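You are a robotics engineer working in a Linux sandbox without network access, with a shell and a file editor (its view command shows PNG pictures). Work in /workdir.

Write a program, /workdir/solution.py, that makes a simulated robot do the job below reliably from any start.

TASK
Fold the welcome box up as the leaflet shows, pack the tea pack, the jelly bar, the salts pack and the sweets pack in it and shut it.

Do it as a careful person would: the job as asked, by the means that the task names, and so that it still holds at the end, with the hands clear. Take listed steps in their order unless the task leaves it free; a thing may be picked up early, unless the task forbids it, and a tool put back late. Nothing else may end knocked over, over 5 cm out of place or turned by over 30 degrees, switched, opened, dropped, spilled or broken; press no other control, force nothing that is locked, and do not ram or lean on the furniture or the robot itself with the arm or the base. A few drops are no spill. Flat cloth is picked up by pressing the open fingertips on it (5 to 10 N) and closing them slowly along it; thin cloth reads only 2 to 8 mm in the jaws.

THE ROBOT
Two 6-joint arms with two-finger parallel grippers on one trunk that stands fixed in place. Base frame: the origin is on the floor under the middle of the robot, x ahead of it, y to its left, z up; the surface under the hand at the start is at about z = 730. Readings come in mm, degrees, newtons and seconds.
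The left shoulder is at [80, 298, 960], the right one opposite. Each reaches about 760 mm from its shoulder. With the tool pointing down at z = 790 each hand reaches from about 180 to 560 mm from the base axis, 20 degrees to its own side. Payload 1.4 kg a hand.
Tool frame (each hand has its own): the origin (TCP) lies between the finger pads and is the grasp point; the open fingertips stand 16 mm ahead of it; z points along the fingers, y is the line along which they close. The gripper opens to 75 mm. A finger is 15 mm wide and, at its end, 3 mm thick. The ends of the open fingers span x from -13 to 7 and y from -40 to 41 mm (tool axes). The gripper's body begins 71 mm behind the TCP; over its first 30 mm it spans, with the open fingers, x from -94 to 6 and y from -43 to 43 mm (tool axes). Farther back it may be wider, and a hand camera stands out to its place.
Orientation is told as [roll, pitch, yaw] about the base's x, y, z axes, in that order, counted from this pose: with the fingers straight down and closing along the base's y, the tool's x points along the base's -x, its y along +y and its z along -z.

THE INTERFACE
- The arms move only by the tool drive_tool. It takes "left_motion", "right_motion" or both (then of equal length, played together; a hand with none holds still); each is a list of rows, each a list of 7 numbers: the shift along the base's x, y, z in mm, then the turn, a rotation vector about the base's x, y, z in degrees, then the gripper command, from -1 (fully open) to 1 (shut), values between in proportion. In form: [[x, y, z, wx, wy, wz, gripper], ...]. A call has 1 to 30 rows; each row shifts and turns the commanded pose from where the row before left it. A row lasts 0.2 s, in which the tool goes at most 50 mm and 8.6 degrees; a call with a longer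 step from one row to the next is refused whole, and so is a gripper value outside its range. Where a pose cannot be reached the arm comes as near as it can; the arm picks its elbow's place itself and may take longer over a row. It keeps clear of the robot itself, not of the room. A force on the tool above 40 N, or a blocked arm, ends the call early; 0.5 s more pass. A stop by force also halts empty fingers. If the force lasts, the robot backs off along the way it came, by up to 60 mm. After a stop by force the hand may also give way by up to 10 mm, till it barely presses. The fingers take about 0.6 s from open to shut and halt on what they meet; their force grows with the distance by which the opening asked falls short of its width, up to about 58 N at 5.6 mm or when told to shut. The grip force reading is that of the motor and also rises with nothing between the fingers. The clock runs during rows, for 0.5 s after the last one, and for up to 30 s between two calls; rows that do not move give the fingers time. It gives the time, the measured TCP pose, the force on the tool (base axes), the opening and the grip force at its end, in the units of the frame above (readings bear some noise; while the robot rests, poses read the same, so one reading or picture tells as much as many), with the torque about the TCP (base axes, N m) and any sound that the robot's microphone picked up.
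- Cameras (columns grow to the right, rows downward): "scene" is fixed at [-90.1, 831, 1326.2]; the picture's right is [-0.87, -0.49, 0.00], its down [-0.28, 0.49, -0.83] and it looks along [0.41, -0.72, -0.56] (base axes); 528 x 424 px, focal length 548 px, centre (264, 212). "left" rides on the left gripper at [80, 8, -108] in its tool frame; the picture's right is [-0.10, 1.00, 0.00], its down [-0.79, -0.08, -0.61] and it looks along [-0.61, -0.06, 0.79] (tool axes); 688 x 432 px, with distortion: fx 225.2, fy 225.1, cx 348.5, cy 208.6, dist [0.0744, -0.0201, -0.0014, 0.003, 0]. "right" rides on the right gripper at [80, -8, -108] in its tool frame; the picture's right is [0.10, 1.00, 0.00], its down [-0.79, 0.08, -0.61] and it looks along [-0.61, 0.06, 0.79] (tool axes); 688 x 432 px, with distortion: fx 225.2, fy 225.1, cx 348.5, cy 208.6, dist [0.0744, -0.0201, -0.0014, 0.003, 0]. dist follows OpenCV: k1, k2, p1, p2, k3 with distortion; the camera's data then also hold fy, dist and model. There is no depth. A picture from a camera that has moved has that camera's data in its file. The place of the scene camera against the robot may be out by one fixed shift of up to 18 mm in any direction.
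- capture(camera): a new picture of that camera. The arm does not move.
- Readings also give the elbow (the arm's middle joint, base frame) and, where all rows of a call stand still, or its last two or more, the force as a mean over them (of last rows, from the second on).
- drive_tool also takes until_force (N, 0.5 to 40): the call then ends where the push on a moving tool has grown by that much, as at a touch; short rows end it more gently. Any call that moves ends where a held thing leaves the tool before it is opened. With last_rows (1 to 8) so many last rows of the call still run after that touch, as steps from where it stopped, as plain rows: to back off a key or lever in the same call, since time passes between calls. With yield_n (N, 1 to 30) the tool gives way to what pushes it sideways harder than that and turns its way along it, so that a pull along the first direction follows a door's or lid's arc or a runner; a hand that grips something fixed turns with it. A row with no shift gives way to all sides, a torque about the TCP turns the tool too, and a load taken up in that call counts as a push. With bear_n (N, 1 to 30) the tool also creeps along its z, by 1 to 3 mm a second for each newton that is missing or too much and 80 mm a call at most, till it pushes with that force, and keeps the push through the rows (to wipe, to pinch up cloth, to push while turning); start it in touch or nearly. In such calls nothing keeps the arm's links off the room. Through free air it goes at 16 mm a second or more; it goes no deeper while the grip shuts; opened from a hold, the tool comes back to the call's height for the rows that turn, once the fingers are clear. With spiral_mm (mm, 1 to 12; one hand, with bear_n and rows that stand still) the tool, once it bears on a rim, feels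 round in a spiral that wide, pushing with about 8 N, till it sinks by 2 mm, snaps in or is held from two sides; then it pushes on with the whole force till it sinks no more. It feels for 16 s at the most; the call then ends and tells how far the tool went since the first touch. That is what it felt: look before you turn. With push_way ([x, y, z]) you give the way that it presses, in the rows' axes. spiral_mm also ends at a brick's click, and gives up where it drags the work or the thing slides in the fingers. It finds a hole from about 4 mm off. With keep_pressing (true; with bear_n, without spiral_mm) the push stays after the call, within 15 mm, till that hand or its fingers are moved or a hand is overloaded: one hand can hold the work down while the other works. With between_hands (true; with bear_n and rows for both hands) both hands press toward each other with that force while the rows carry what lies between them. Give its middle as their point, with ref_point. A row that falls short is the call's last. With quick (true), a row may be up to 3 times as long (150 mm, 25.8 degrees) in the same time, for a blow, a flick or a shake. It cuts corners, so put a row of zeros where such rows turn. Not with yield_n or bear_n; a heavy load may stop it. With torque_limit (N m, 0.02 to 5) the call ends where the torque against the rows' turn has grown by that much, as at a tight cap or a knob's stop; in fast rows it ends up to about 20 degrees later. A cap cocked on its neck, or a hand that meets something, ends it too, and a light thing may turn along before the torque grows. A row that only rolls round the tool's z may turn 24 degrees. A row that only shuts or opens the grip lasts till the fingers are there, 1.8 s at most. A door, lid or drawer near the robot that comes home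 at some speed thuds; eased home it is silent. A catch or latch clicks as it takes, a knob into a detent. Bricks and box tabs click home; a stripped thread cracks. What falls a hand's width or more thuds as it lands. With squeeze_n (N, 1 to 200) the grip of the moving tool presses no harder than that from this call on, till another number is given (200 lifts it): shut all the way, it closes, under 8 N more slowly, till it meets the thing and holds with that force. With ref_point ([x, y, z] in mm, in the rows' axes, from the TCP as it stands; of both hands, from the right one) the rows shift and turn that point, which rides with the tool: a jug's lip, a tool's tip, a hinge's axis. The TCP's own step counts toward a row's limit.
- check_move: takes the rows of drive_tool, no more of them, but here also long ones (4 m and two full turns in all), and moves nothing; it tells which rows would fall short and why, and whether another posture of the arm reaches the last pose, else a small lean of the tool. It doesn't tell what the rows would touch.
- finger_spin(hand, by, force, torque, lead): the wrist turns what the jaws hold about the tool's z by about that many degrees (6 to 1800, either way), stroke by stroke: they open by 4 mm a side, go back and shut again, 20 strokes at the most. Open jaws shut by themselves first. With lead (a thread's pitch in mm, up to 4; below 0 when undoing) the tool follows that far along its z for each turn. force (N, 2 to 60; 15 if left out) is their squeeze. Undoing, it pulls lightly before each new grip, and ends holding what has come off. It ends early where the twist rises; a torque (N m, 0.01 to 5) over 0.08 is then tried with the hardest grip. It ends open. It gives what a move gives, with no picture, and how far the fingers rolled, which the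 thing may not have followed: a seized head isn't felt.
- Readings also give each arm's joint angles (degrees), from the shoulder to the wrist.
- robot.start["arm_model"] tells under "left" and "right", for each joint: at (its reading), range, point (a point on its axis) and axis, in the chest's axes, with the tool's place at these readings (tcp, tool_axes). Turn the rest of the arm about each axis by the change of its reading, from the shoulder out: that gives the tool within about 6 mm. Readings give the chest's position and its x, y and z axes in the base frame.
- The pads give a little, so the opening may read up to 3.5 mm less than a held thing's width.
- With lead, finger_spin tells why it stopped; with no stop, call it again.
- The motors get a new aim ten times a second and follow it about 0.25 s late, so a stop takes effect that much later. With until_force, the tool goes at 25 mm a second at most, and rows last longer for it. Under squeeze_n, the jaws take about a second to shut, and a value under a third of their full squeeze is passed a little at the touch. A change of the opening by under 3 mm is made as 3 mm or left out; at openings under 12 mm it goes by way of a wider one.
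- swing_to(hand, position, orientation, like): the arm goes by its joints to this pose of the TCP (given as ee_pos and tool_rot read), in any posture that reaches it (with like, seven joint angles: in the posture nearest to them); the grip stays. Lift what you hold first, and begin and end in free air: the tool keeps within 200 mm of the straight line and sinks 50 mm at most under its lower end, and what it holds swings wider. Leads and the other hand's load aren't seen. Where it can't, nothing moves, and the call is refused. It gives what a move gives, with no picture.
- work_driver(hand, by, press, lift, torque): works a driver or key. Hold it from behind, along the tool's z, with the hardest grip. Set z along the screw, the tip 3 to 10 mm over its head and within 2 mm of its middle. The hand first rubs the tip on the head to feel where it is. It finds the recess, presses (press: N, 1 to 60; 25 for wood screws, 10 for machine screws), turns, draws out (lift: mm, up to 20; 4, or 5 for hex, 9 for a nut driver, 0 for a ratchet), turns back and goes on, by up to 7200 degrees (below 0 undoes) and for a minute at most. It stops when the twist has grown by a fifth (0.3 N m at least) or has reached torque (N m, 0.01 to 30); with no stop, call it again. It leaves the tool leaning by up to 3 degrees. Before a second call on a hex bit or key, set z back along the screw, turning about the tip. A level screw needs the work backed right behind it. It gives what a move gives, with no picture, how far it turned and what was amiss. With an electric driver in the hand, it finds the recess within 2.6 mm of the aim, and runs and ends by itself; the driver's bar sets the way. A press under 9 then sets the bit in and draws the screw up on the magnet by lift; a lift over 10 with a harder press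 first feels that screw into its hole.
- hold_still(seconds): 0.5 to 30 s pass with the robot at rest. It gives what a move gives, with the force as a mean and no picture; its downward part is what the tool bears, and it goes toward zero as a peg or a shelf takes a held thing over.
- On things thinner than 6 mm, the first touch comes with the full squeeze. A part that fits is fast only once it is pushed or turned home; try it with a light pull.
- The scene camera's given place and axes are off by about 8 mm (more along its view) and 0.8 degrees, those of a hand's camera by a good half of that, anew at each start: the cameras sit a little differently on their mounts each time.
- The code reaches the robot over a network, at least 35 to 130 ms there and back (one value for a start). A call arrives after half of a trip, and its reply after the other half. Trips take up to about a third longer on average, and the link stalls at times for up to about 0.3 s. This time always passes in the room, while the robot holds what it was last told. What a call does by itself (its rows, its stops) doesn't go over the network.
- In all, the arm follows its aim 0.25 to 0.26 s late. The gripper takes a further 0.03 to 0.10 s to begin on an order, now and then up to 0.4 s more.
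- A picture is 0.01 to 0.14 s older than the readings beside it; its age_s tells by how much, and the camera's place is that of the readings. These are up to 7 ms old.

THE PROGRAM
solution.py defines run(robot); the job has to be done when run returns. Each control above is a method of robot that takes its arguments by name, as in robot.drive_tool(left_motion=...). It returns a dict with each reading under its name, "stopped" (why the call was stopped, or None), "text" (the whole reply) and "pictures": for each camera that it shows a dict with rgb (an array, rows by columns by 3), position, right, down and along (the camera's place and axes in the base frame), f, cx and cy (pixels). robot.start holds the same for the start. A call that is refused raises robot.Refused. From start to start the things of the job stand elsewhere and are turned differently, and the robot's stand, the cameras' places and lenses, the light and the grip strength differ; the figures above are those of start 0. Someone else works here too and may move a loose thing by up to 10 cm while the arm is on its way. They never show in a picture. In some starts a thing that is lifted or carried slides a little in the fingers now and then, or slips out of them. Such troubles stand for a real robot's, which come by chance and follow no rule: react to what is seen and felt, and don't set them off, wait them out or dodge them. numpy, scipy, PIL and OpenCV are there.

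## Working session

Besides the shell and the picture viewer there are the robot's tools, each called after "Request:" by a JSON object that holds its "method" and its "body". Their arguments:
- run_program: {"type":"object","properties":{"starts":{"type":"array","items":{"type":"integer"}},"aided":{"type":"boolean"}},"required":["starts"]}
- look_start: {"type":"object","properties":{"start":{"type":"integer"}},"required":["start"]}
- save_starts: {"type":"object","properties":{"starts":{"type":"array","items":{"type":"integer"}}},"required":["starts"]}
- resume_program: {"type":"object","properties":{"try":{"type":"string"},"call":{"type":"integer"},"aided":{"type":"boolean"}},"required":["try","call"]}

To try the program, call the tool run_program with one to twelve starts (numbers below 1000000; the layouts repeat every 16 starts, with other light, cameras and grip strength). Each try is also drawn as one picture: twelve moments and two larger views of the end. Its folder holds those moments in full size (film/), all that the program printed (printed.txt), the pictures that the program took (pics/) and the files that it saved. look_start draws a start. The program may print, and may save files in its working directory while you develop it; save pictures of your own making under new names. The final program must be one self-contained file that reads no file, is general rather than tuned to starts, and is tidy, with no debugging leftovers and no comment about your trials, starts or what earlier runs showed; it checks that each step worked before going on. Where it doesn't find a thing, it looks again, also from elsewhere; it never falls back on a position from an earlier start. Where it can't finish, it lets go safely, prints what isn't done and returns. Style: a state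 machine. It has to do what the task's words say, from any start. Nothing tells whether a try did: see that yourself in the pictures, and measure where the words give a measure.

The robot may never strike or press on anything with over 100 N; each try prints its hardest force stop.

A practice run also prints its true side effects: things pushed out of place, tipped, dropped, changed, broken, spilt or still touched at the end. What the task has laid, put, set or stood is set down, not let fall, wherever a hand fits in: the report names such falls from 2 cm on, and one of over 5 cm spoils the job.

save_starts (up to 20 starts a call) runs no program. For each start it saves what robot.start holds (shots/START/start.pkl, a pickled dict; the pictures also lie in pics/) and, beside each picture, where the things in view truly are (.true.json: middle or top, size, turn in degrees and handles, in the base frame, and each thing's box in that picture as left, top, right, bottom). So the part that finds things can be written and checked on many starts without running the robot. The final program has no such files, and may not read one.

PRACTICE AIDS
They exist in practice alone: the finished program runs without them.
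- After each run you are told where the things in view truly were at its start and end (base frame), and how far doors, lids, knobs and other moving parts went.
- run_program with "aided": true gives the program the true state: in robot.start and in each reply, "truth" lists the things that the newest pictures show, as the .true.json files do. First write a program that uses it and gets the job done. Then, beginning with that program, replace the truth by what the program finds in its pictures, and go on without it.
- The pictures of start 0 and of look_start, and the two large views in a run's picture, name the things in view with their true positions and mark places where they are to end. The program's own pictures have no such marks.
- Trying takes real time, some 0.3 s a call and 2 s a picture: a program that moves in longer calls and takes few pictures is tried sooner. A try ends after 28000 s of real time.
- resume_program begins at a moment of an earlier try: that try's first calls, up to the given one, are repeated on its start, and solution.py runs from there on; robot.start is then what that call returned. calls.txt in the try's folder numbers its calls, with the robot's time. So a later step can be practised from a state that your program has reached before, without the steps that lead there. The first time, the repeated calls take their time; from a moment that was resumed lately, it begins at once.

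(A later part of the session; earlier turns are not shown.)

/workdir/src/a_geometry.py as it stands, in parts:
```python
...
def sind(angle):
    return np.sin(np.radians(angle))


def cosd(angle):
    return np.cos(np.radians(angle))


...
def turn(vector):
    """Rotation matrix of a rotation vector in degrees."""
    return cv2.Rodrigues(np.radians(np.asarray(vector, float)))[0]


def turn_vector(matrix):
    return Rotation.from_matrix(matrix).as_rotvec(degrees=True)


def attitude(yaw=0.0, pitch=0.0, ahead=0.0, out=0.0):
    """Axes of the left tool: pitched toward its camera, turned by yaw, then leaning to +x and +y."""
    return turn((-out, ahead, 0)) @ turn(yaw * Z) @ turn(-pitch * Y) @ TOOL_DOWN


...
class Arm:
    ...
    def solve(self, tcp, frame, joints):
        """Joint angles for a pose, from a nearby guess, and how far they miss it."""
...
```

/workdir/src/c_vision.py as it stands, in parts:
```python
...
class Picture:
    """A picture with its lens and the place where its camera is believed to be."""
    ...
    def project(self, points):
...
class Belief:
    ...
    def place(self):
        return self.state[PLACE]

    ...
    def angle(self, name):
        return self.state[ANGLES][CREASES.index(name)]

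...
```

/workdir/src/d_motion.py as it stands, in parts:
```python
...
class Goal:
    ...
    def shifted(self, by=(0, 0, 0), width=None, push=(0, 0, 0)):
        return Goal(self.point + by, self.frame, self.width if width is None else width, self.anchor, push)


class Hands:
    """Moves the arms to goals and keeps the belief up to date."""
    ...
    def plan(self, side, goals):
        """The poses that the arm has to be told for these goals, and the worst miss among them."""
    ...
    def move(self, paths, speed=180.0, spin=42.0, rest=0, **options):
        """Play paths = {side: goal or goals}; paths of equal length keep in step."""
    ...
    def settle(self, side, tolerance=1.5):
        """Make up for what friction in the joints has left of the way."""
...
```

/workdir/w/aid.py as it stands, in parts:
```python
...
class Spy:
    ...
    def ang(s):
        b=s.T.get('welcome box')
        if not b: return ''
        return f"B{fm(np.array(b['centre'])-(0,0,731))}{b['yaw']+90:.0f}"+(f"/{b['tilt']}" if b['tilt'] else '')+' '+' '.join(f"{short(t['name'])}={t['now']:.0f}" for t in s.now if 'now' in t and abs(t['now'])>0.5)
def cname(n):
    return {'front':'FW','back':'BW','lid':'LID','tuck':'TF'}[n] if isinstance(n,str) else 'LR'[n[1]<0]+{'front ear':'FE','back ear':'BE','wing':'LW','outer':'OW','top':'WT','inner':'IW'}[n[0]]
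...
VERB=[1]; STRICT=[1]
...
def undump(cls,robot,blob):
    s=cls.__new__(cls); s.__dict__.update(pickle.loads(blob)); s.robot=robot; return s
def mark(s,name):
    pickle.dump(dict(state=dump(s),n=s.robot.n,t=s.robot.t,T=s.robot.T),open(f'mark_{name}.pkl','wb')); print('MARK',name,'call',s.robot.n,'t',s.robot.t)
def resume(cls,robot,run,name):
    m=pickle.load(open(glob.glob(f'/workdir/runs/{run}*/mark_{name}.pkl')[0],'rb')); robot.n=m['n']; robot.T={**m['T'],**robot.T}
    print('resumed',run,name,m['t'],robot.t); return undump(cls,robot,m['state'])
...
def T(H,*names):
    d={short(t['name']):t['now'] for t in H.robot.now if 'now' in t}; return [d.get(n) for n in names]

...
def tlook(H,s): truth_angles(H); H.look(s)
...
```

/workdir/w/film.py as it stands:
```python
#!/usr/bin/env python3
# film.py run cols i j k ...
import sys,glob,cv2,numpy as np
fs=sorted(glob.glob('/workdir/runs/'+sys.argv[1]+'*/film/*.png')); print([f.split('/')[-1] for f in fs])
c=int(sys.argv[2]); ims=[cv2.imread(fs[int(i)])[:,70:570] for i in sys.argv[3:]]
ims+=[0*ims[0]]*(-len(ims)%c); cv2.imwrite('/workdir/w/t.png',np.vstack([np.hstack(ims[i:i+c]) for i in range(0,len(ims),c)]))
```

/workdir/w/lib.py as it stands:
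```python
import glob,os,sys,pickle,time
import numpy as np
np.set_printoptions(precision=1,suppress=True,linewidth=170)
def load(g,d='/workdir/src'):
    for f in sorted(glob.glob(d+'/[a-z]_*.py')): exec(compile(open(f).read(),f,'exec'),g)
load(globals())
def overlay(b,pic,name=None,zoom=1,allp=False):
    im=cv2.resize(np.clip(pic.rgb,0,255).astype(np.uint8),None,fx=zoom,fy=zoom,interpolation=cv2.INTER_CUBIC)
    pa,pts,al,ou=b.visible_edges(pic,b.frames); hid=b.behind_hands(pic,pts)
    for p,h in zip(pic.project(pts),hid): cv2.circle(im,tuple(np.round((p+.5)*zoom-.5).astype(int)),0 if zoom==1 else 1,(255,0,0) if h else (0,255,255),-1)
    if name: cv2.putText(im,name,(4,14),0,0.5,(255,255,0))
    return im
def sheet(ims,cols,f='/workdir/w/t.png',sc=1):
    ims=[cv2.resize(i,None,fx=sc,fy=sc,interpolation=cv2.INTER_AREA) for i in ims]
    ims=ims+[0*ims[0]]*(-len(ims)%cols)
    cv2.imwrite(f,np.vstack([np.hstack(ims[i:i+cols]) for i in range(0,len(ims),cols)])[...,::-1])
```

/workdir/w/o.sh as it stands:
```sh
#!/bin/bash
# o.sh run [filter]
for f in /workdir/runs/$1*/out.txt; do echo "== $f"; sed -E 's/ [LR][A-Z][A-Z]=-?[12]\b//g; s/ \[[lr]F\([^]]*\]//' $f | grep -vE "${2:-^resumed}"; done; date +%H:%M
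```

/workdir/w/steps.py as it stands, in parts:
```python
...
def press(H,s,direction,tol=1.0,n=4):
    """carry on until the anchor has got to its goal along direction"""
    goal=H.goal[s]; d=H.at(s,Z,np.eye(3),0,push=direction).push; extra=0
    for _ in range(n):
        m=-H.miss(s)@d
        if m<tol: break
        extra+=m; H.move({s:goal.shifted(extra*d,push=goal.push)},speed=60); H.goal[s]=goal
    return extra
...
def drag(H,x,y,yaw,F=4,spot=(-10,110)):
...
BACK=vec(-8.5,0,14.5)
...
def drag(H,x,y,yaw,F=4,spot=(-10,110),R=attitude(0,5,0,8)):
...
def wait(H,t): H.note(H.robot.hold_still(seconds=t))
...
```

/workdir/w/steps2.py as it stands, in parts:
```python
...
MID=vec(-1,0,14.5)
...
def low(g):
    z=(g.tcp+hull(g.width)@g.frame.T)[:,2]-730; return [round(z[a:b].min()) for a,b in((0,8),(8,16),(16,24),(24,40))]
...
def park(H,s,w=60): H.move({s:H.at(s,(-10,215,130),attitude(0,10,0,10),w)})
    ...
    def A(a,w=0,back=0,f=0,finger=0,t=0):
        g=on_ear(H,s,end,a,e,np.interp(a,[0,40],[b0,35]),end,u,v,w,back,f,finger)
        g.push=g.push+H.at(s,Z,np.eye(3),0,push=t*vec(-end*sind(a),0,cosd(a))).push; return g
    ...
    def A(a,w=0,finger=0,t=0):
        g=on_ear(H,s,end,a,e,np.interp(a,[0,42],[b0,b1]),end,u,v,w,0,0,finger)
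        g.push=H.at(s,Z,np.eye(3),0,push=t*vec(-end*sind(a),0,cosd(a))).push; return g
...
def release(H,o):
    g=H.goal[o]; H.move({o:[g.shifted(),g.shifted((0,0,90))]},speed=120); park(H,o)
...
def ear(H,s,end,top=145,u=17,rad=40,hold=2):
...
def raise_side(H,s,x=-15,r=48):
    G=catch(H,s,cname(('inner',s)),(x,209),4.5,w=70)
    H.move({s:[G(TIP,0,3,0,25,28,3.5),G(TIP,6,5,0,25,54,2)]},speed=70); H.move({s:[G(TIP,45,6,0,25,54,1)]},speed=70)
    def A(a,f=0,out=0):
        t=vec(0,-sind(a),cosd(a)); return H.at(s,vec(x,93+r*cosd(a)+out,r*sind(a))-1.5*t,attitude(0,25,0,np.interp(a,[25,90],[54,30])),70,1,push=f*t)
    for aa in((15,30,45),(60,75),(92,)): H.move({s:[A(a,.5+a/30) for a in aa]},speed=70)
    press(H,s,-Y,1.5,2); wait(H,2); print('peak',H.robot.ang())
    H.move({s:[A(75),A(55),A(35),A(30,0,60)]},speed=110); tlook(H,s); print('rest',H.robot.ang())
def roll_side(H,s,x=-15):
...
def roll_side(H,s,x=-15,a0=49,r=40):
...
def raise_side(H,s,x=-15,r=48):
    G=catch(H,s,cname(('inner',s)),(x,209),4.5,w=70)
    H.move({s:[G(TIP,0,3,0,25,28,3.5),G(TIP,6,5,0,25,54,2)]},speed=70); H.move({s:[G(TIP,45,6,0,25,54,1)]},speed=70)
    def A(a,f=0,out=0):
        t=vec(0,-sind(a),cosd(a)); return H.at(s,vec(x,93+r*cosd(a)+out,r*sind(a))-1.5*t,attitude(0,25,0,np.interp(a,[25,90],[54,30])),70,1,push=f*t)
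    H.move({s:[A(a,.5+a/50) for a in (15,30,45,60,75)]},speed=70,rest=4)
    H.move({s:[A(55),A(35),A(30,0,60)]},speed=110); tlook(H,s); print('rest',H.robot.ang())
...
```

Request:
{"method": "resume_program", "body": {"try": "035_start13", "call": 109, "aided": true}}

```text
start 13: the program ran to its end; ended at 245 s after 35 calls; force stops 0; side effects: welcome box is still touched; picture: runs/040_start13/film.png
truly, at the start (base frame, mm): welcome box middle [361.0, -5.0, 731.0], turned -91.0 degrees; tea pack middle [442.0, 287.0, 738.0], turned -10.0 degrees; welcome box inside top [365.0, -6.0, 732.0], turned -91.0 degrees; jelly bar middle [342.0, 247.0, 738.0], turned -78.0 degrees; salts pack middle [350.0, -344.0, 738.0], turned 119.0 degrees; sweets pack middle [513.0, -325.0, 738.0], turned 50.0 degrees; welcome box right wall top middle [358.0, -158.0, 731.0], turned to 0.0 degrees (shut 90.0, open 0.0); welcome box right outer wall middle [359.0, -127.0, 731.0], turned to -0.0 degrees (shut 90.0, open 0.0); welcome box right inner wall middle [358.0, -189.0, 731.0], turned to 0.0 degrees (shut 90.0, open 0.0); welcome box right back ear middle [442.0, -122.0, 731.0], turned to 0.0 degrees (shut 90.0, open 0.0); welcome box right front ear middle [276.0, -120.0, 731.0], turned to -0.0 degrees (shut 90.0, open 0.0); welcome box left front ear middle [280.0, 111.0, 731.0], turned to -0.0 degrees (shut 90.0, open 0.0); welcome box left outer wall middle [363.0, 116.0, 731.0], turned to -0.0 degrees (shut 90.0, open 0.0); welcome box left wall top middle [363.0, 147.0, 731.0], turned to 0.0 degrees (shut 90.0, open 0.0); welcome box left inner wall middle [364.0, 178.0, 731.0], turned to 0.0 degrees (shut 90.0, open 0.0); welcome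 box back wall middle [445.0, -7.0, 731.0], turned to -0.0 degrees (shut 90.0, open 0.0)
truly, at the end (base frame, mm): welcome box middle [395.0, -7.0, 731.0], turned -102.0 degrees; tea pack middle [453.0, 377.0, 738.0], turned -11.0 degrees; welcome box inside top [398.0, -8.0, 732.0], turned -102.0 degrees; jelly bar middle [342.0, 379.0, 738.0], turned -78.0 degrees; salts pack middle [350.0, -344.0, 738.0], turned 119.0 degrees; sweets pack middle [513.0, -325.0, 738.0], turned 50.0 degrees; welcome box right inner wall middle [372.0, -110.0, 793.0], turned to 72.4 degrees (shut 90.0, open 0.0); welcome box front wall middle [335.0, 6.0, 759.0], turned to 80.1 degrees (shut 90.0, open 0.0); welcome box right wall top middle [367.0, -133.0, 778.0], turned to 28.0 degrees (shut 90.0, open 0.0); welcome box back wall middle [455.0, -20.0, 759.0], turned to 79.2 degrees (shut 90.0, open 0.0); welcome box right front ear middle [338.0, -91.0, 762.0], turned to 82.2 degrees (shut 90.0, open 0.0); welcome box left outer wall middle [421.0, 112.0, 731.0], turned to 0.3 degrees (shut 90.0, open 0.0); welcome box left front ear middle [360.0, 119.0, 757.0], turned to -1.0 degrees (shut 90.0, open 0.0); welcome box right outer wall middle [371.0, -116.0, 753.0], turned to 51.0 degrees (shut 90.0, open 0.0); welcome box right back ear middle [411.0, -106.0, 762.0], turned to 84.6 degrees (shut 90.0, open 0.0); welcome box right lid wing middle [459.0, -127.0, 840.0], turned to -28.4 degrees (shut 90.0, open 0.0)
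truly, parts that move: welcome box right wall top turns from 90 (shut) to 0 (open) degrees: 0 at the start, 0 to 56.4 on the way, 28 at the end; welcome box right outer wall turns from 90 (shut) to 0 (open) degrees: -0 at the start, -0 to 95.8 on the way, 51 at the end; welcome box right inner wall turns from 90 (shut) to 0 (open) degrees: 0 at the start, -0.1 to 127.4 on the way, 72.4 at the end; welcome box right back ear turns from 90 (shut) to 0 (open) degrees: 0 at the start, 0 to 114.1 on the way, 84.6 at the end; welcome box right front ear turns from 90 (shut) to 0 (open) degrees: -0 at the start, -0 to 119.2 on the way, 82.2 at the end; welcome box left front ear turns from 90 (shut) to 0 (open) degrees: -0 at the start, -1.1 to -0 on the way, -1 at the end; welcome box left outer wall turns from 90 (shut) to 0 (open) degrees: -0 at the start, -0 to 0.5 on the way, 0.3 at the end; welcome box left wall top turns from 90 (shut) to 0 (open) degrees: 0 at the start, 0 to 0.5 on the way, 0.5 at the end
```

```bash
cd /workdir; w/o.sh 040
```

```text
== /workdir/runs/040_start13/out.txt
110 r(146 116 114) e(10 -10 8) F(0 -2 3) w50.4 B(394 -7 0)-13 RLW=-50 FW=75 BW=68 LID=-4 RFE=82
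111 r(46 108 117) e(-2 0 -1) F(0 1 0) w50.4 B(394 -7 0)-13 FW=75 RLW=-28 BW=79 RBE=85 RFE=82
112 r(90 153 151) e(-2 1 -5) F(0 0 0) w50.4 B(394 -7 0)-13 FW=75 BW=78 RLW=-28 RFE=82 RBE=85
nudge B(394 -7 0)-13 FW=75 BW=78 RLW=-28 RFE=82 RBE=85
113 r(-83 69 45) e(-2 -1 3) F(-1 1 0) w50.4 B(394 -7 0)-13 RFE=82 FW=75 BW=78 RBE=85
114 r(-57 69 44) e(-4 0 0) F(0 -1 1) w50.4 B(394 -7 0)-13 RFE=82 FW=92 RBE=85 BW=78
115 r(-79 111 82) e(0 2 -1) F(1 0 -1) w50.4 B(394 -7 0)-13 FW=82 RFE=82 BW=78 RBE=85
nudge B(394 -7 0)-13 FW=82 RFE=82 BW=78 RBE=85
MARK n call 115 t 200.4
116 r(-12 215 90) e(-2 1 0) F(-1 -1 1) w70.3 B(394 -7 0)-13 FW=82 BW=78 RFE=82
catch RIW 6.6 5.3
rest B(394 -7 0)-13 FW=81 BW=77 ROW=36 RFE=82 RBE=85
MARK s1 call 125 t 218.2
126 r(-16 220 47) e(-1 0 2) F(0 -1 1) B(394 -7 0)-13 FW=81 BW=77 ROW=36 RFE=82
127 r(-15 188 53) e(0 0 1) F(0 -1 -2) B(394 -7 0)-13 FW=81 BW=77 ROW=36 RFE=82
128 r(-16 91 108) e(-1 0 1) F(-1 -1 0) B(394 -7 0)-13 RIW=4 FW=79 RWT=5 BW=77 RFE=89 ROW=88 RBE=89 RLW=-28
129 r(-15 70 107) e(0 1 3) F(-1 0 1) w10.1 B(394 -7 0)-13 RIW=12 RWT=13 FW=79 BW=77 RFE=94 ROW=91 RBE=93 RLW=-28
130 r(-17 54 98) e(-2 2 3) F(0 -2 2) w25.0 B(394 -7 0)-13 RIW=14 RWT=28 FW=79 RFE=96 ROW=92 BW=77 RBE=95 RLW=-28
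131 r(-18 45 91) e(-2 4 7) F(0 -3 4) w44.9 B(394 -7 0)-13 RIW=11 RWT=36 FW=79 RFE=119 ROW=96 RBE=114 BW=77
132 r(-17 44 71) e(-2 -1 -1) F(1 0 2) w55.0 B(394 -7 0)-13 RWT=56 RIW=15 RFE=105 ROW=94 FW=76 RBE=106 BW=75
133 r(-16 44 58) e(-2 -2 -1) F(-1 0 2) w55.0 B(394 -7 0)-13 RWT=51 RIW=41 ROW=93 RFE=102 FW=76 RBE=103 BW=75
134 r(-16 52 44) e(-2 -5 -1) F(1 1 1) w48.0 B(394 -7 0)-13 RWT=35 RIW=83 ROW=92 RFE=96 RBE=96 FW=76 BW=74
135 r(-14 58 38) e(0 -4 4) F(-1 0 4) w40.1 B(394 -7 0)-13 RIW=96 RWT=32 ROW=89 RFE=89 RBE=89 FW=76 BW=74
136 r(-14 64 36) e(1 0 11) F(-1 0 9) w31.2 B(394 -7 0)-13 RIW=107 RWT=27 ROW=90 RFE=90 RBE=89 FW=76 BW=74
137 r(-14 73 36) e(2 2 15) F(-4 -3 12) w22.3 B(394 -7 0)-13 RWT=27 RIW=116 ROW=90 RFE=90 RBE=90 FW=76 BW=75
138 r(-14 86 35) e(2 5 16) F(-2 -2 13) w16.3 B(394 -7 0)-13 RWT=35 RIW=118 ROW=90 RFE=90 RBE=90 FW=77 BW=76
139 r(-13 90 35) e(2 0 16) F(-3 -2 9) w6.0 B(394 -7 0)-13 RWT=49 RIW=127 ROW=90 RFE=90 RBE=90 FW=78 BW=77
pinched B(394 -7 0)-13 RWT=49 RIW=127 ROW=90 RFE=90 RBE=90 FW=78 BW=77
MARK p call 139 t 237.5
140 r(-15 90 34) e(0 1 15) F(-4 -2 16) w5.8 B(395 -7 0)-13 RWT=53 RIW=125 ROW=90 RFE=90 RBE=90 FW=79 BW=78
141 r(-14 90 34) e(1 0 15) F(-5 -3 10) w5.8 B(395 -7 0)-13 RWT=54 RIW=124 ROW=90 RFE=90 RBE=90 FW=80 BW=79
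142 r(-12 83 29) e(5 7 10) F(0 1 1) w23.8 B(395 -7 0)-12 RIW=112 RWT=39 ROW=90 RFE=89 RBE=89 FW=80 BW=79
143 r(-18 91 98) e(-2 0 -2) F(0 0 0) w23.8 B(395 -7 0)-12 RIW=72 FW=80 RWT=28 BW=79 RFE=82 ROW=51 RBE=85 RLW=-28
144  look r 98/216 d (0 0 0) P (396 -5 731 -12) FW~80 BW~79 RFE~82 RBE~85 RLW~-28 ROW~51 RWT~28 RIW~72 | B(395 -7 0)-12 RIW=72 FW=80 RWT=28 BW=79 RFE=82 ROW=51 RBE=85 RLW=-28
rest B(395 -7 0)-12 RIW=72 FW=80 RWT=28 BW=79 RFE=82 ROW=51 RBE=85 RLW=-28
MARK s2 call 144 t 244.4
12:40
```

```bash
cd /workdir; cat >> w/steps2.py <<'EOF'
def hold_in(H,o,p=(-15,28),F=15,f=(0,0),out=8):
    R=attitude(-90,25,0,out); H.move({o:H.at(o,(*p,110),R,0)}); tlook(H,o)
    H.move({o:[H.at(o,(*p,25),R,0)]},speed=130); H.move({o:[H.at(o,(*p,0),R,0),H.at(o,(*p,1.6),R,0,push=(*f,-F))]},speed=80)
def brace(H,o,y=93):
    R=attitude(-90,12); A=lambda w,z,f=0: H.at(o,(0,y,z),R,w,push=-f*Z,anchor=MID)
    H.move({o:[A(75,130),A(75,85)]}); tlook(H,o)
    H.move({o:A(75,62)},speed=70); H.settle(o,1)
    H.move({o:A(75,57,3)},speed=40,rest=1)
    for w,z,f in((62,55,4),(50,52,5),(38,48,6),(32,45,8)): H.move({o:A(w,z,f)},speed=40,rest=1)
EOF
cat > solution.py <<'EOF'
import sys; sys.path.insert(0,'/workdir/w')
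from steps2 import *
@main
def run(robot,st):
    H=resume(Hands,robot,'035_start13','e'); VERB[0]=0
    release(H,LEFT); hold_in(H,RIGHT); tlook(H,LEFT); ear(H,LEFT,-1); ear(H,LEFT,1); mark(H,'e4')
    H.move({LEFT:H.at(LEFT,(-10,215,90),attitude(0,10,0,10),70)}); raise_side(H,LEFT); H.move({LEFT:H.at(LEFT,(-10,215,130),attitude(0,10,0,10),70)})
    release(H,RIGHT); hold_in(H,LEFT,out=0); raise_side(H,RIGHT); mark(H,'r2'); VERB[0]=1
    g=H.goal[LEFT]; H.move({LEFT:[g.shifted(),g.shifted((0,0,100))]},speed=120)
    brace(H,LEFT); mark(H,'b'); roll_side(H,RIGHT); mark(H,'s2')
EOF
```

```text
(no output)
```

Request:
{"method": "resume_program", "body": {"try": "035_start13", "call": 109, "aided": true}}

```text
start 13: the program ran to its end; ended at 221 s after 19 calls; force stops 1, the hardest at 40 N; side effects: none; picture: runs/041_start13/film.png
truly, at the start (base frame, mm): welcome box middle [361.0, -5.0, 731.0], turned -91.0 degrees; tea pack middle [442.0, 287.0, 738.0], turned -10.0 degrees; welcome box inside top [365.0, -6.0, 732.0], turned -91.0 degrees; jelly bar middle [342.0, 247.0, 738.0], turned -78.0 degrees; salts pack middle [350.0, -344.0, 738.0], turned 119.0 degrees; sweets pack middle [513.0, -325.0, 738.0], turned 50.0 degrees; welcome box right wall top middle [358.0, -158.0, 731.0], turned to 0.0 degrees (shut 90.0, open 0.0); welcome box right outer wall middle [359.0, -127.0, 731.0], turned to -0.0 degrees (shut 90.0, open 0.0); welcome box right inner wall middle [358.0, -189.0, 731.0], turned to 0.0 degrees (shut 90.0, open 0.0); welcome box right back ear middle [442.0, -122.0, 731.0], turned to 0.0 degrees (shut 90.0, open 0.0); welcome box right front ear middle [276.0, -120.0, 731.0], turned to -0.0 degrees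 (shut 90.0, open 0.0); welcome box left front ear middle [280.0, 111.0, 731.0], turned to -0.0 degrees (shut 90.0, open 0.0); welcome box left outer wall middle [363.0, 116.0, 731.0], turned to -0.0 degrees (shut 90.0, open 0.0); welcome box left wall top middle [363.0, 147.0, 731.0], turned to 0.0 degrees (shut 90.0, open 0.0); welcome box left inner wall middle [364.0, 178.0, 731.0], turned to 0.0 degrees (shut 90.0, open 0.0); welcome box back wall middle [445.0, -7.0, 731.0], turned to -0.0 degrees (shut 90.0, open 0.0)
truly, at the end (base frame, mm): welcome box middle [395.0, -7.0, 731.0], turned -103.0 degrees; tea pack middle [453.0, 377.0, 738.0], turned -11.0 degrees; welcome box inside top [399.0, -8.0, 732.0], turned -103.0 degrees; jelly bar middle [342.0, 379.0, 738.0], turned -78.0 degrees; salts pack middle [350.0, -344.0, 738.0], turned 119.0 degrees; sweets pack middle [513.0, -325.0, 738.0], turned 50.0 degrees; welcome box front wall middle [332.0, 7.0, 758.0], turned to 73.2 degrees (shut 90.0, open 0.0); welcome box right front ear middle [335.0, -90.0, 764.0], turned to 82.2 degrees (shut 90.0, open 0.0); welcome box back wall middle [462.0, -22.0, 756.0], turned to 62.9 degrees (shut 90.0, open 0.0); welcome box right back ear middle [420.0, -108.0, 766.0], turned to 84.6 degrees (shut 90.0, open 0.0); welcome box left back ear middle [487.0, 91.0, 755.0], turned to -1.2 degrees (shut 90.0, open 0.0); welcome box right outer wall middle [368.0, -126.0, 731.0], turned to 0.0 degrees (shut 90.0, open 0.0); welcome box left lid wing middle [523.0, 73.0, 832.0], turned to 0.0 degrees (shut 90.0, open 0.0); welcome box left front ear middle [376.0, 94.0, 764.0], turned to 80.9 degrees (shut 90.0, open 0.0); welcome box left inner wall middle [435.0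, 172.0, 732.0], turned to 0.1 degrees (shut 90.0, open 0.0); welcome box left wall top middle [428.0, 142.0, 731.0], turned to 0.5 degrees (shut 90.0, open 0.0)
truly, parts that move: welcome box right wall top turns from 90 (shut) to 0 (open) degrees: 0 at the start, 0 to 0.1 on the way, 0.1 at the end; welcome box right outer wall turns from 90 (shut) to 0 (open) degrees: -0 at the start, -0 to -0 on the way, 0 at the end; welcome box right inner wall turns from 90 (shut) to 0 (open) degrees: 0 at the start, -0.1 to 0 on the way, -0.1 at the end; welcome box right back ear turns from 90 (shut) to 0 (open) degrees: 0 at the start, 0 to 84.6 on the way, 84.6 at the end; welcome box right front ear turns from 90 (shut) to 0 (open) degrees: -0 at the start, -0 to 82.2 on the way, 82.2 at the end; welcome box left front ear turns from 90 (shut) to 0 (open) degrees: -0 at the start, -1.1 to 144.8 on the way, 80.9 at the end; welcome box left outer wall turns from 90 (shut) to 0 (open) degrees: -0 at the start, -0 to 0.5 on the way, 0.5 at the end; welcome box left wall top turns from 90 (shut) to 0 (open) degrees: 0 at the start, 0 to 0.5 on the way, 0.5 at the end
```

```bash
cd /workdir; w/o.sh 041
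```

```text
== /workdir/runs/041_start13/out.txt
ear LFE extra 0 peak [144.8, 73.2, 62.8] rest B(394 -8 0)-13 FW=73 LFE=81 RFE=82 BW=63 RBE=85
 !!  stopped in row 2 (left hand): the force on the tool passed its limit at 40 N (the readings are from after the stop); the commanded pose is now the measured one  off [86, 80]
  at stop [('(154 164 53)', '(-2 0 0)'), ('(-13 24 5)', '(0 1 -1)')] B(395 -7 0)-13 FW=73 RFE=82 BW=63 RBE=85 LFE=81
  after ['(-6 0 0)', '(0 -1 0)']
Trouble stop ['run:6', 'ear:132', 'move:87']
12:43
```

```bash
cd /workdir; tail -5 runs/041*/calls.txt | cut -c1-400; python w/film.py 041 2 9 10 11; python - <<'EOF'
import sys; sys.path.insert(0,'w')
from steps2 import *
m=pickle.load(open(glob.glob('runs/041*/p*.pkl')[-1],'rb')); H=undump(Hands,None,m['state'])
s=LEFT; end=1;u=17
a=63; r=vec(end*cosd(a),0,sind(a)); n=vec(-end*sind(a),0,cosd(a))
def A(e,f=0,up=0,rad=40):
    eh=Y*cosd(e)+n*sind(e); t=n*cosd(e)-Y*sind(e)
    R=attitude(-90,np.interp(e,[45,100],[52 if end>0 else 45,42]),20*end*cosd(max(e,0)))
    return H.at(s,vec(56*end,90.5,.8)+u*r+rad*eh-4*t+up*Z,R,0,push=f*t,anchor=BACK)
for g in (A(-25,0,35,80),A(-25,0,3,70),A(-20)):
    print(g.point,low(g),H.arms[s].solve(g.tcp,g.frame,H.arms[s].joints),H.plan(s,[g])[1])
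EOF
```

```text
124 214.5 s hold_still
125 216.9 s drive_tool
126 218.4 s drive_tool
127 219.5 s drive_tool
128 221.1 s hold_still
['00_188s.png', '01_188s.png', '02_199s.png', '03_199s.png', '04_199s.png', '05_210s.png', '06_210s.png', '07_221s.png', '08_221s.png', '09_221s.png', '10_221s.png', '11_221s.png']
[524.9 131.2 763.8] [22, 58, 10, 121] (array([  6.6,  93.6,   3.9,  88. ,  40. , -94.3]), np.float64(33.688878465513866)) 33.688878465513866
[519.3 123.1 733.7] [-8, 28, -20, 91] (array([  7.5,  95.9,   6.3,  88. ,  39.7, -93.7]), np.float64(20.917395002312713)) 20.917395002312713
[500.2 101.2 737.9] [-4, 32, -15, 95] (array([ 10.1,  92.7,  12.4,  88. ,  38.7, -91.2]), np.float64(20.077191369681934)) 20.077191369681934
```

View /workdir/w/t.png

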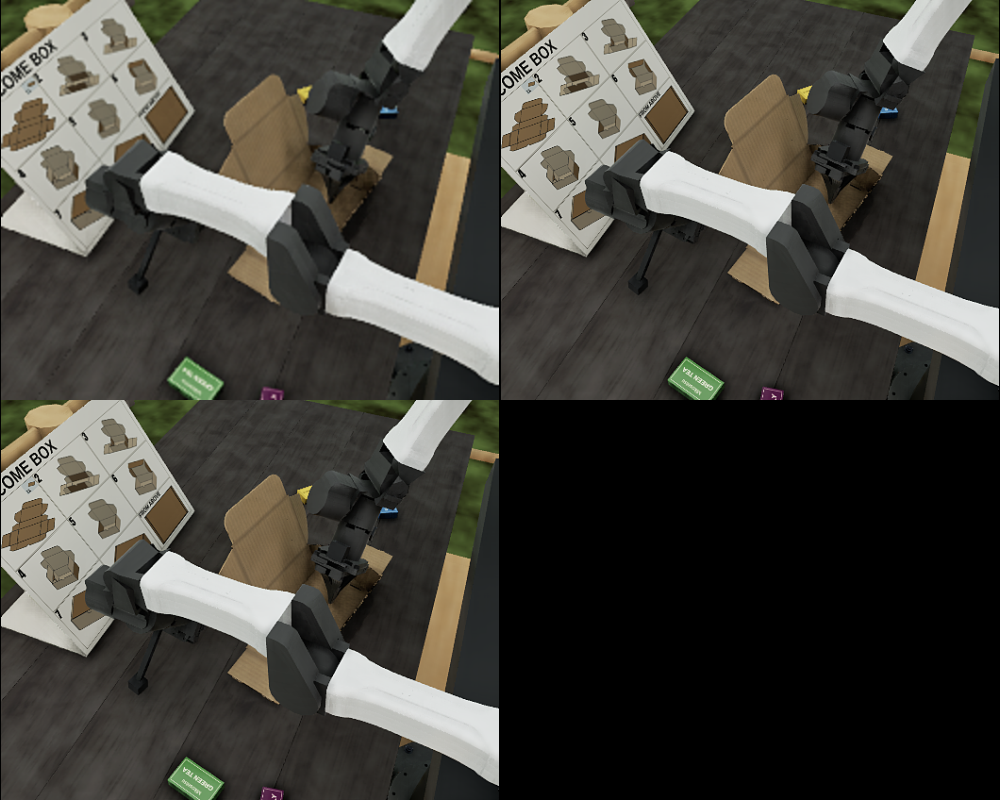

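```bash
cd /workdir; cat >> w/steps2.py <<'EOF'
def ear(H,s,end,top=146,u=26,rad=38,hold=2):
    a=H.belief.angle('back' if end>0 else 'front'); name=cname(('back ear' if end>0 else 'front ear',s))
    r=vec(end*cosd(a),0,sind(a)); n=vec(-end*sind(a),0,cosd(a))
    def A(e,f=0,up=0,rad=rad):
        eh=Y*cosd(e)+n*sind(e); t=n*cosd(e)-Y*sind(e)
        R=attitude(-90,np.interp(e,[45,100],[45,40]),end*np.interp(e,[0,140],[6,-14]))
        return H.at(s,vec(56*end,90.5,.8)+u*r+rad*eh-4*t+up*Z,R,0,push=f*t,anchor=BACK)
    F=lambda e: .3+e/75
    H.move({s:A(-25,0,45,85)}); H.move({s:[A(-25,0,8,70),A(-30,0,4)]},speed=80)
    for ee in np.array_split(np.linspace(0,top,9),2): H.move({s:[A(e,F(e)) for e in ee]},speed=70)
    x=press(H,s,n*cosd(top)-Y*sind(top),1.5,2); wait(H,hold); pk=T(H,name,'FW','BW')
    H.move({s:[A(e) for e in np.linspace(top,top*.45,4)]+[A(top*.45,0,45,60)]},speed=100); print('ear',name,'extra',round(x),'peak',pk,'rest',H.robot.ang())
EOF
cat > solution.py <<'EOF'
import sys; sys.path.insert(0,'/workdir/w')
from steps2 import *
@main
def run(robot,st):
    H=resume(Hands,robot,'033_start13','f2'); VERB[0]=0
    drag(H,355,0,0,spot=(-10,125),R=attitude(0,25,0,8)); print(H.robot.ang()); park(H,RIGHT)
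    hold_in(H,LEFT); ear(H,RIGHT,-1); ear(H,RIGHT,1); park(H,RIGHT)
    release(H,LEFT); hold_in(H,RIGHT); tlook(H,LEFT); ear(H,LEFT,-1); ear(H,LEFT,1); mark(H,'e4')
    H.move({LEFT:H.at(LEFT,(-10,215,90),attitude(0,10,0,10),70)}); raise_side(H,LEFT); H.move({LEFT:H.at(LEFT,(-10,215,130),attitude(0,10,0,10),70)})
    release(H,RIGHT); hold_in(H,LEFT,out=0); raise_side(H,RIGHT); mark(H,'r2'); VERB[0]=1
    g=H.goal[LEFT]; H.move({LEFT:[g.shifted(),g.shifted((0,0,100))]},speed=120)
    brace(H,LEFT); mark(H,'b'); roll_side(H,RIGHT); mark(H,'s2')
EOF
```

```text
(no output)
```

Request:
{"method": "resume_program", "body": {"try": "033_start13", "call": 87, "aided": true}}

```text
start 13: the program ran to its end; ended at 305 s after 88 calls; force stops 0; side effects: welcome box right front ear is still touched; welcome box right inner is still touched; picture: runs/042_start13/film.png
truly, at the start (base frame, mm): welcome box middle [361.0, -5.0, 731.0], turned -91.0 degrees; tea pack middle [442.0, 287.0, 738.0], turned -10.0 degrees; welcome box inside top [365.0, -6.0, 732.0], turned -91.0 degrees; jelly bar middle [342.0, 247.0, 738.0], turned -78.0 degrees; salts pack middle [350.0, -344.0, 738.0], turned 119.0 degrees; sweets pack middle [513.0, -325.0, 738.0], turned 50.0 degrees; welcome box right wall top middle [358.0, -158.0, 731.0], turned to 0.0 degrees (shut 90.0, open 0.0); welcome box right outer wall middle [359.0, -127.0, 731.0], turned to -0.0 degrees (shut 90.0, open 0.0); welcome box right inner wall middle [358.0, -189.0, 731.0], turned to 0.0 degrees (shut 90.0, open 0.0); welcome box right back ear middle [442.0, -122.0, 731.0], turned to 0.0 degrees (shut 90.0, open 0.0); welcome box right front ear middle [276.0, -120.0, 731.0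], turned to -0.0 degrees (shut 90.0, open 0.0); welcome box left front ear middle [280.0, 111.0, 731.0], turned to -0.0 degrees (shut 90.0, open 0.0); welcome box left outer wall middle [363.0, 116.0, 731.0], turned to -0.0 degrees (shut 90.0, open 0.0); welcome box left wall top middle [363.0, 147.0, 731.0], turned to 0.0 degrees (shut 90.0, open 0.0); welcome box left inner wall middle [364.0, 178.0, 731.0], turned to 0.0 degrees (shut 90.0, open 0.0); welcome box back wall middle [445.0, -7.0, 731.0], turned to -0.0 degrees (shut 90.0, open 0.0)
truly, at the end (base frame, mm): welcome box middle [316.0, 142.0, 770.0], turned -79.0 degrees; tea pack middle [453.0, 377.0, 738.0], turned -11.0 degrees; welcome box inside top [319.0, 142.0, 768.0], turned -79.0 degrees; jelly bar middle [342.0, 379.0, 738.0], turned -78.0 degrees; salts pack middle [350.0, -344.0, 738.0], turned 119.0 degrees; sweets pack middle [513.0, -325.0, 738.0], turned 50.0 degrees; welcome box right back ear middle [400.0, 46.0, 749.0], turned to 38.0 degrees (shut 90.0, open 0.0); welcome box back wall middle [383.0, 155.0, 735.0], turned to 52.2 degrees (shut 90.0, open 0.0); welcome box right inner wall middle [378.0, -22.0, 800.0], turned to 0.7 degrees (shut 90.0, open 0.0); welcome box right outer wall middle [348.0, 27.0, 779.0], turned to 27.2 degrees (shut 90.0, open 0.0); welcome box right front ear middle [329.0, 42.0, 820.0], turned to 67.8 degrees (shut 90.0, open 0.0); welcome box right wall top middle [363.0, 2.0, 789.0], turned to 0.6 degrees (shut 90.0, open 0.0); welcome box front wall middle [291.0, 137.0, 833.0], turned to 77.4 degrees (shut 90.0, open 0.0); welcome box lid middle [464.0, 171.0, 745.0], turned to -0.8 degrees (shut 90.0, open 0.0); welcome box right lid wing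 middle [486.0, 67.0, 746.0], turned to 1.9 degrees (shut 90.0, open 0.0); welcome box left front ear middle [293.0, 233.0, 819.0], turned to 83.1 degrees (shut 90.0, open 0.0)
truly, parts that move: welcome box right wall top turns from 90 (shut) to 0 (open) degrees: 0 at the start, 0 to 10.1 on the way, 0.6 at the end; welcome box right outer wall turns from 90 (shut) to 0 (open) degrees: -0 at the start, -0 to 69.9 on the way, 27.2 at the end; welcome box right inner wall turns from 90 (shut) to 0 (open) degrees: 0 at the start, -0.1 to 9.3 on the way, 0.7 at the end; welcome box right back ear turns from 90 (shut) to 0 (open) degrees: 0 at the start, 0 to 73.4 on the way, 38 at the end; welcome box right front ear turns from 90 (shut) to 0 (open) degrees: -0 at the start, -0 to 148.5 on the way, 67.8 at the end; welcome box left front ear turns from 90 (shut) to 0 (open) degrees: -0 at the start, -1.1 to 149 on the way, 83.1 at the end; welcome box left outer wall turns from 90 (shut) to 0 (open) degrees: -0 at the start, -0 to 76.9 on the way, 29.3 at the end; welcome box left wall top turns from 90 (shut) to 0 (open) degrees: 0 at the start, 0 to 6.7 on the way, 1 at the end
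```

```bash
cd /workdir; w/o.sh 042
```

```text
== /workdir/runs/042_start13/out.txt
B(376 -6 0)-7 RFE=10 RLW=-18 RBE=11
ear RFE extra 0 peak [148.5, 70.3, 68.8] rest B(376 -6 0)-7 FW=70 RFE=83 BW=69 RBE=11
ear RBE extra 0 peak [11.4, 70.3, 77.1] rest B(381 -3 0)-3 FW=70 BW=77 RFE=83 RBE=11
ear LFE extra 0 peak [149.0, 66.8, 77.0] rest B(381 -3 0)-3 FW=67 RFE=83 LFE=83 BW=77
ear LBE extra 0 peak [-1.1, 66.8, 65.6] rest B(381 -4 0)-4 FW=67 RFE=83 LFE=83 LLW=60 BW=66
MARK e4 call 129 t 234.1
catch LIW 6.2 6.2
rest B(381 -4 0)-4 FW=67 RFE=83 LOW=36 BW=66 LFE=83 RBE=11
catch RIW 9.5 8.0
rest B(382 -3 0)-4 FW=67 LFE=83 LOW=36 ROW=30 BW=54 RFE=83 RBE=43
MARK r2 call 155 t 280.1
156 l(-18 30 100) e(-1 3 -2) F(0 0 -1) B(382 -3 0)-4 ROW=30 RFE=83 LFE=83 FW=67 RBE=43 LOW=36 BW=54
157 l(0 92 89) e(-1 -1 4) F(0 -1 0) B(382 -3 0)-4 LFE=83 ROW=30 LOW=36 RFE=83 LLW=60
158  look l 118/215 d (-1 -4 -8) P (375 -3 730 -4) FW~67 BW~53 TF~-2 LFE~83 LLW~60 LOW~37 RFE~83 RBE~43 RLW~2 ROW~30 | B(382 -3 0)-4 LFE=83 ROW=30 LOW=36 RFE=83 LLW=60
159 l(-1 92 65) e(-1 -1 3) F(0 -1 1) B(382 -3 0)-4 LFE=83 LOW=36 ROW=30 RFE=83 LLW=60
160 l(-1 94 60) e(-2 0 2) F(-1 1 0) B(382 -3 0)-4 LFE=83 LOW=36 ROW=30 RFE=83 LLW=60
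161 l(0 93 61) e(-2 0 0) F(-1 2 0) B(382 -3 0)-4 LFE=83 LOW=36 ROW=30 RFE=83 LLW=60
162 l(-5 95 53) e(-5 3 -4) F(-1 1 1) B(382 -3 0)-4 LFE=83 LOW=36 ROW=30 RFE=83 LLW=60
163 l(-4 95 52) e(-4 2 -3) F(0 1 2) w61.9 B(382 -3 0)-4 LFE=84 LOW=36 ROW=30 RFE=83 LLW=60
164 l(-6 96 45) e(-6 4 -7) F(0 0 0) w49.9 B(376 -2 0)-1 LOW=36 LFE=80 ROW=30 RFE=83 LLW=60
165 l(-8 97 40) e(-8 5 -8) F(0 0 2) w37.9 B(373 -2 0)0 LOW=30 LFE=80 ROW=30 RFE=83 LLW=60
166 l(-8 98 36) e(-8 6 -9) F(1 -1 4) w31.7 B(372 -2 0)1 LOW=18 LFE=80 ROW=28 RFE=83 LLW=60
MARK b call 166 t 293.3
167 r(-15 222 45) e(-1 -2 0) F(0 0 1) B(372 -2 0)1 LOW=17 LFE=80 LLW=60 BW=54 FW=89
168 r(-18 190 50) e(-3 -2 -2) F(1 -1 0) B(372 -2 0)1 LOW=17 LFE=80 ROW=28 LLW=60 RFE=84
169 r(-19 90 106) e(-4 0 -2) F(0 0 0) B(353 84 35)-4/32 BW=54 FW=85 LFE=86 ROW=36 LOW=28 RFE=85
170 r(-21 69 104) e(-6 2 0) F(-1 -1 0) w10.1 B(338 114 43)-2/51 BW=52 FW=80 ROW=34 RFE=83 RBE=46 LFE=83 LOW=29
171 r(-21 56 92) e(-6 1 -3) F(0 -1 0) w25.0 B(338 116 43)-1/51 BW=52 FW=78 ROW=35 RFE=77 RBE=47 LFE=83 LOW=29
172 r(-23 52 79) e(-8 -3 -6) F(0 0 0) w45.1 B(336 117 44)-1/51 BW=52 FW=78 ROW=36 RBE=47 RFE=74 LFE=83 LOW=29
173 r(-24 51 63) e(-9 -7 -9) F(0 0 0) w55.0 B(334 118 43)-1/51 RIW=3 BW=52 RWT=3 FW=78 ROW=37 RBE=49 RFE=71 LFE=83 LOW=29
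174 r(-24 53 48) e(-10 -10 -10) F(0 0 0) w55.0 B(329 126 43)1/50 BW=51 RBE=48 FW=77 ROW=37 RFE=70 LFE=83
175 r(-26 62 35) e(-12 -14 -10) F(-1 -1 0) w48.0 B(316 141 39)11/44 RBE=38 BW=52 ROW=27 RFE=68 FW=77 LFE=83
Trouble jam []
12:49
```

```bash
cd /workdir; cat > w/dry.py <<'EOF'
"""offline check of reach and clearance: replaces Hands.move"""
import sys; sys.path.insert(0,'/workdir/w')
import aid
from aid import *
from scipy.spatial import ConvexHull
from matplotlib_free import inside
def parts(w):
    P={}
    for s in(1,-1):
        P[f'tip{s}']=[(x,s*(w/2+t),z) for xs,T,z in(((6.5,-8.5),3,14.5),((6.5,-18),7,-.5)) for x in xs for t in(0,T)]
        P[f'fin{s}']=[(x,s*(w/2+t),z) for xs,T,z in(((6.5,-18),7,-.5),((6.5,-55),22,-60),((6.5,-55),22,-71)) for x in xs for t in(0,T)]
    P['body']=[(x,y,z) for x in(6,-94) for y in(-43,43) for z in(-71,-101)]
    P['cam']=[(80+x,y,-108+z) for x in(-15,15) for y in(-24,24) for z in(-15,15)]
    P['wrist']=[(-44+42*cosd(a),42*sind(a),z) for a in range(0,360,45) for z in(-101,-210)]
    return {k:np.array(v,float) for k,v in P.items()}
GRID={}
for n,(_,_,_,o) in PANELS.items():
    o=np.array(o,float); g=np.mgrid[o[:,0].min():o[:,0].max():4,o[:,1].min():o[:,1].max():4].reshape(2,-1).T
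    e=np.vstack([np.linspace(a,b,int(np.linalg.norm(b-a)/2)+2) for a,b in zip(o,np.roll(o,-1,0))])
    g=np.vstack([g[inside(o,g)],e]); GRID[n]=np.c_[g,np.zeros(len(g))]
_eq={}
def eqs(w):
    w=round(w)
    if w not in _eq: _eq[w]={k:(ConvexHull(v).equations,v) for k,v in parts(w).items()}
    return _eq[w]
IGN=set(); TOL=[2]; QUIET=[0]; WORST=[]
def clash(H,tcp,fr,w):
    out={}; F=H.belief.frames
    for k,(E,v) in eqs(w).items():
        z=(tcp+v@fr.T)[:,2].min()-730
        if z<(-2 if k[:3]=='tip' else 6): out[k[:3]+'/table']=z
        for n,g in GRID.items():
            if n in IGN and k[:3] in('tip','fin'): continue
            if k[:3]=='tip' and abs(F[n][0][2,2])>.99 and (g[0]@F[n][0].T+F[n][1])[2]<736: continue
            p=(g@F[n][0].T+F[n][1]-tcp)@fr
            p=p[(np.abs(p-v.mean(0))<np.ptp(v,axis=0)/2+8).all(1)]
            if len(p):
                d=(p@E[:,:3].T+E[:,3]).max(1).min()
                if d<TOL[0]: kk=k[:3]+'/'+(cname(n) if n!='base' else 'base'); out[kk]=min(d,out.get(kk,9))
    return out
def axis(tcp,fr): return tcp+np.array([(-44,0,z) for z in(-85,-130,-170,-210)])@fr.T
def move(H,paths,**o):
    paths={s:p if isinstance(p,list) else [p] for s,p in paths.items()}; line=sys._getframe(1); msg=''
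    for s,path in paths.items():
        a=H.goal[s]; arm=H.arms[s]; bad={}
        for i,b in enumerate(path):
            rv=turn_vector(b.frame@a.frame.T); n=int(max(np.linalg.norm(b.tcp-a.tcp)/10,np.linalg.norm(rv)/6,abs(b.width-a.width)/15))+1
            for k in np.arange(1,n+1)/n:
                tcp,fr=a.tcp+(b.tcp-a.tcp)*k,turn(rv*k)@a.frame
                arm.joints,m=arm.solve(tcp,fr,arm.joints)
                c=clash(H,tcp,fr,a.width+(b.width-a.width)*k)
                mg=np.minimum(arm.joints-arm.limits[:,0],arm.limits[:,1]-arm.joints)
                if m>1: c['REACH%d'%mg.argmin()]=-m
                elif mg.min()<5: c['margin%d'%mg.argmin()]=mg.min()
                cam=tcp+fr@vec(80,0,-108)
                if cam[2]<860 and cam[0]<192: c['cam/trunk']=cam[0]-192
                if len(paths)==1:
                    g=H.goal[-s]; d=np.linalg.norm(axis(tcp,fr)[:,None]-axis(g.tcp,g.frame),axis=2).min()
                    if d<105: c['arms']=d
                for kk,v in c.items():
                    if v<bad.get(kk,(1e9,))[0]: bad[kk]=(v,i+k)
            a=b
        H.goal[s]=a; arm.told_width=arm.width=a.width
        if bad: msg+=' '+NAME[s][0]+': '+' '.join(f'{k}={v:.0f}@{i:.1f}' for k,(v,i) in bad.items())
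        WORST.extend((k,v) for k,(v,i) in bad.items())
    if msg and not QUIET[0]: print(f'  {line.f_code.co_name}:{line.f_lineno}{msg}')
    return True
class Fake:
    n=0; now=[]; T={}
    def ang(s): return ''
    def hold_still(s,**k): return None
Hands.move=move; Hands.look=lambda s,side: None; Hands.settle=lambda *a,**k: None; Hands.note=lambda s,r: r; Hands.miss=lambda s,side: np.zeros(3)
aid.mark=mark=lambda *a: None; aid.truth_place=lambda *a: None
def world(x=360,y=0,yaw=0,**ang):
    m=pickle.load(open('/workdir/runs/035_start13/mark_e.pkl','rb')); H=undump(Hands,Fake(),m['state'])
    H.belief.state[:48]=0; H.belief.place[:]=x,y,730.8,yaw; H.belief.state[ANGLES]=0; angles(H,**ang)
    for s in SIDES:
        g=H.goal[s]=H.at(s,(-10,215,130),attitude(0,10,0,10),60); H.arms[s].joints=H.arms[s].solve(g.tcp,g.frame,H.arms[s].zero)[0]
    return H
def angles(H,**ang):
    k={cname(n):n for n in CREASES}
    for n,v in ang.items():
        for nn in([n] if n in k else ['L'+n,'R'+n]): H.belief.state[ANGLES][CREASES.index(k[nn])]=v
def ignore(*names):
    IGN.clear(); IGN.update(n for n in CREASES if cname(n) in names or cname(n)[1:] in names)
EOF
cat > w/matplotlib_free.py <<'EOF'
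import numpy as np
def inside(o,g):
    s=np.roll(o,-1,0)-o; d=g[:,None]-o; c=s[:,0]*d[...,1]-s[:,1]*d[...,0]
    return (c>=0).all(1)|(c<=0).all(1)
EOF
cat > w/t13.py <<'EOF'
from dry import *
from steps2 import *
for x,yaw in((380,-4),(355,0)):
    print('---',x,yaw)
    H=world(x,0,yaw,FW=80,BW=69); hold_in(H,RIGHT); ignore('LFE'); ear(H,LEFT,-1); angles(H,LFE=83); ignore('LBE'); ear(H,LEFT,1)
EOF
cd w; python t13.py
```

```text
--- 380 -4
ear LFE extra 0 peak [None, None, None] rest 
  ear:282 l: bod/LLW=-6@2.0
  ear:283 l: bod/LLW=-3@0.5
ear LBE extra 0 peak [None, None, None] rest 
--- 355 0
ear LFE extra 0 peak [None, None, None] rest 
  ear:282 l: bod/LLW=-6@2.0
  ear:283 l: bod/LLW=-3@0.5
ear LBE extra 0 peak [None, None, None] rest 
```

```bash
cd /workdir/w; cat > t14.py <<'EOF'
from dry import *
ims=[]
for f,cam,box in (('/workdir/shots/0/start.pkl','scene',(130,0,390,180)),('/workdir/shots/0/start.pkl','left',(428,130,688,310))):
    st=pickle.load(open(f,'rb')); p=Picture(st['pictures'][cam]); z=3.5
    im=cv2.resize(np.clip((p.raw/255)**.55*255,0,255).astype(np.uint8),None,fx=z,fy=z,interpolation=cv2.INTER_CUBIC)
    for s in SIDES:
        a=Arm(s,st); tcp,fr=a.pose
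        if cam==NAME[s]: continue
        for k,v in parts(75).items():
            q=(p.project(tcp+v@fr.T)+.5)*z
            cv2.polylines(im,[cv2.convexHull(q.astype(np.int32))],True,(255,255,0),1)
    ims.append(im[int(box[1]*z):int(box[3]*z),int(box[0]*z):int(box[2]*z)])
sheet(ims,2)
EOF
python t14.py
```

```text
(no output)
```

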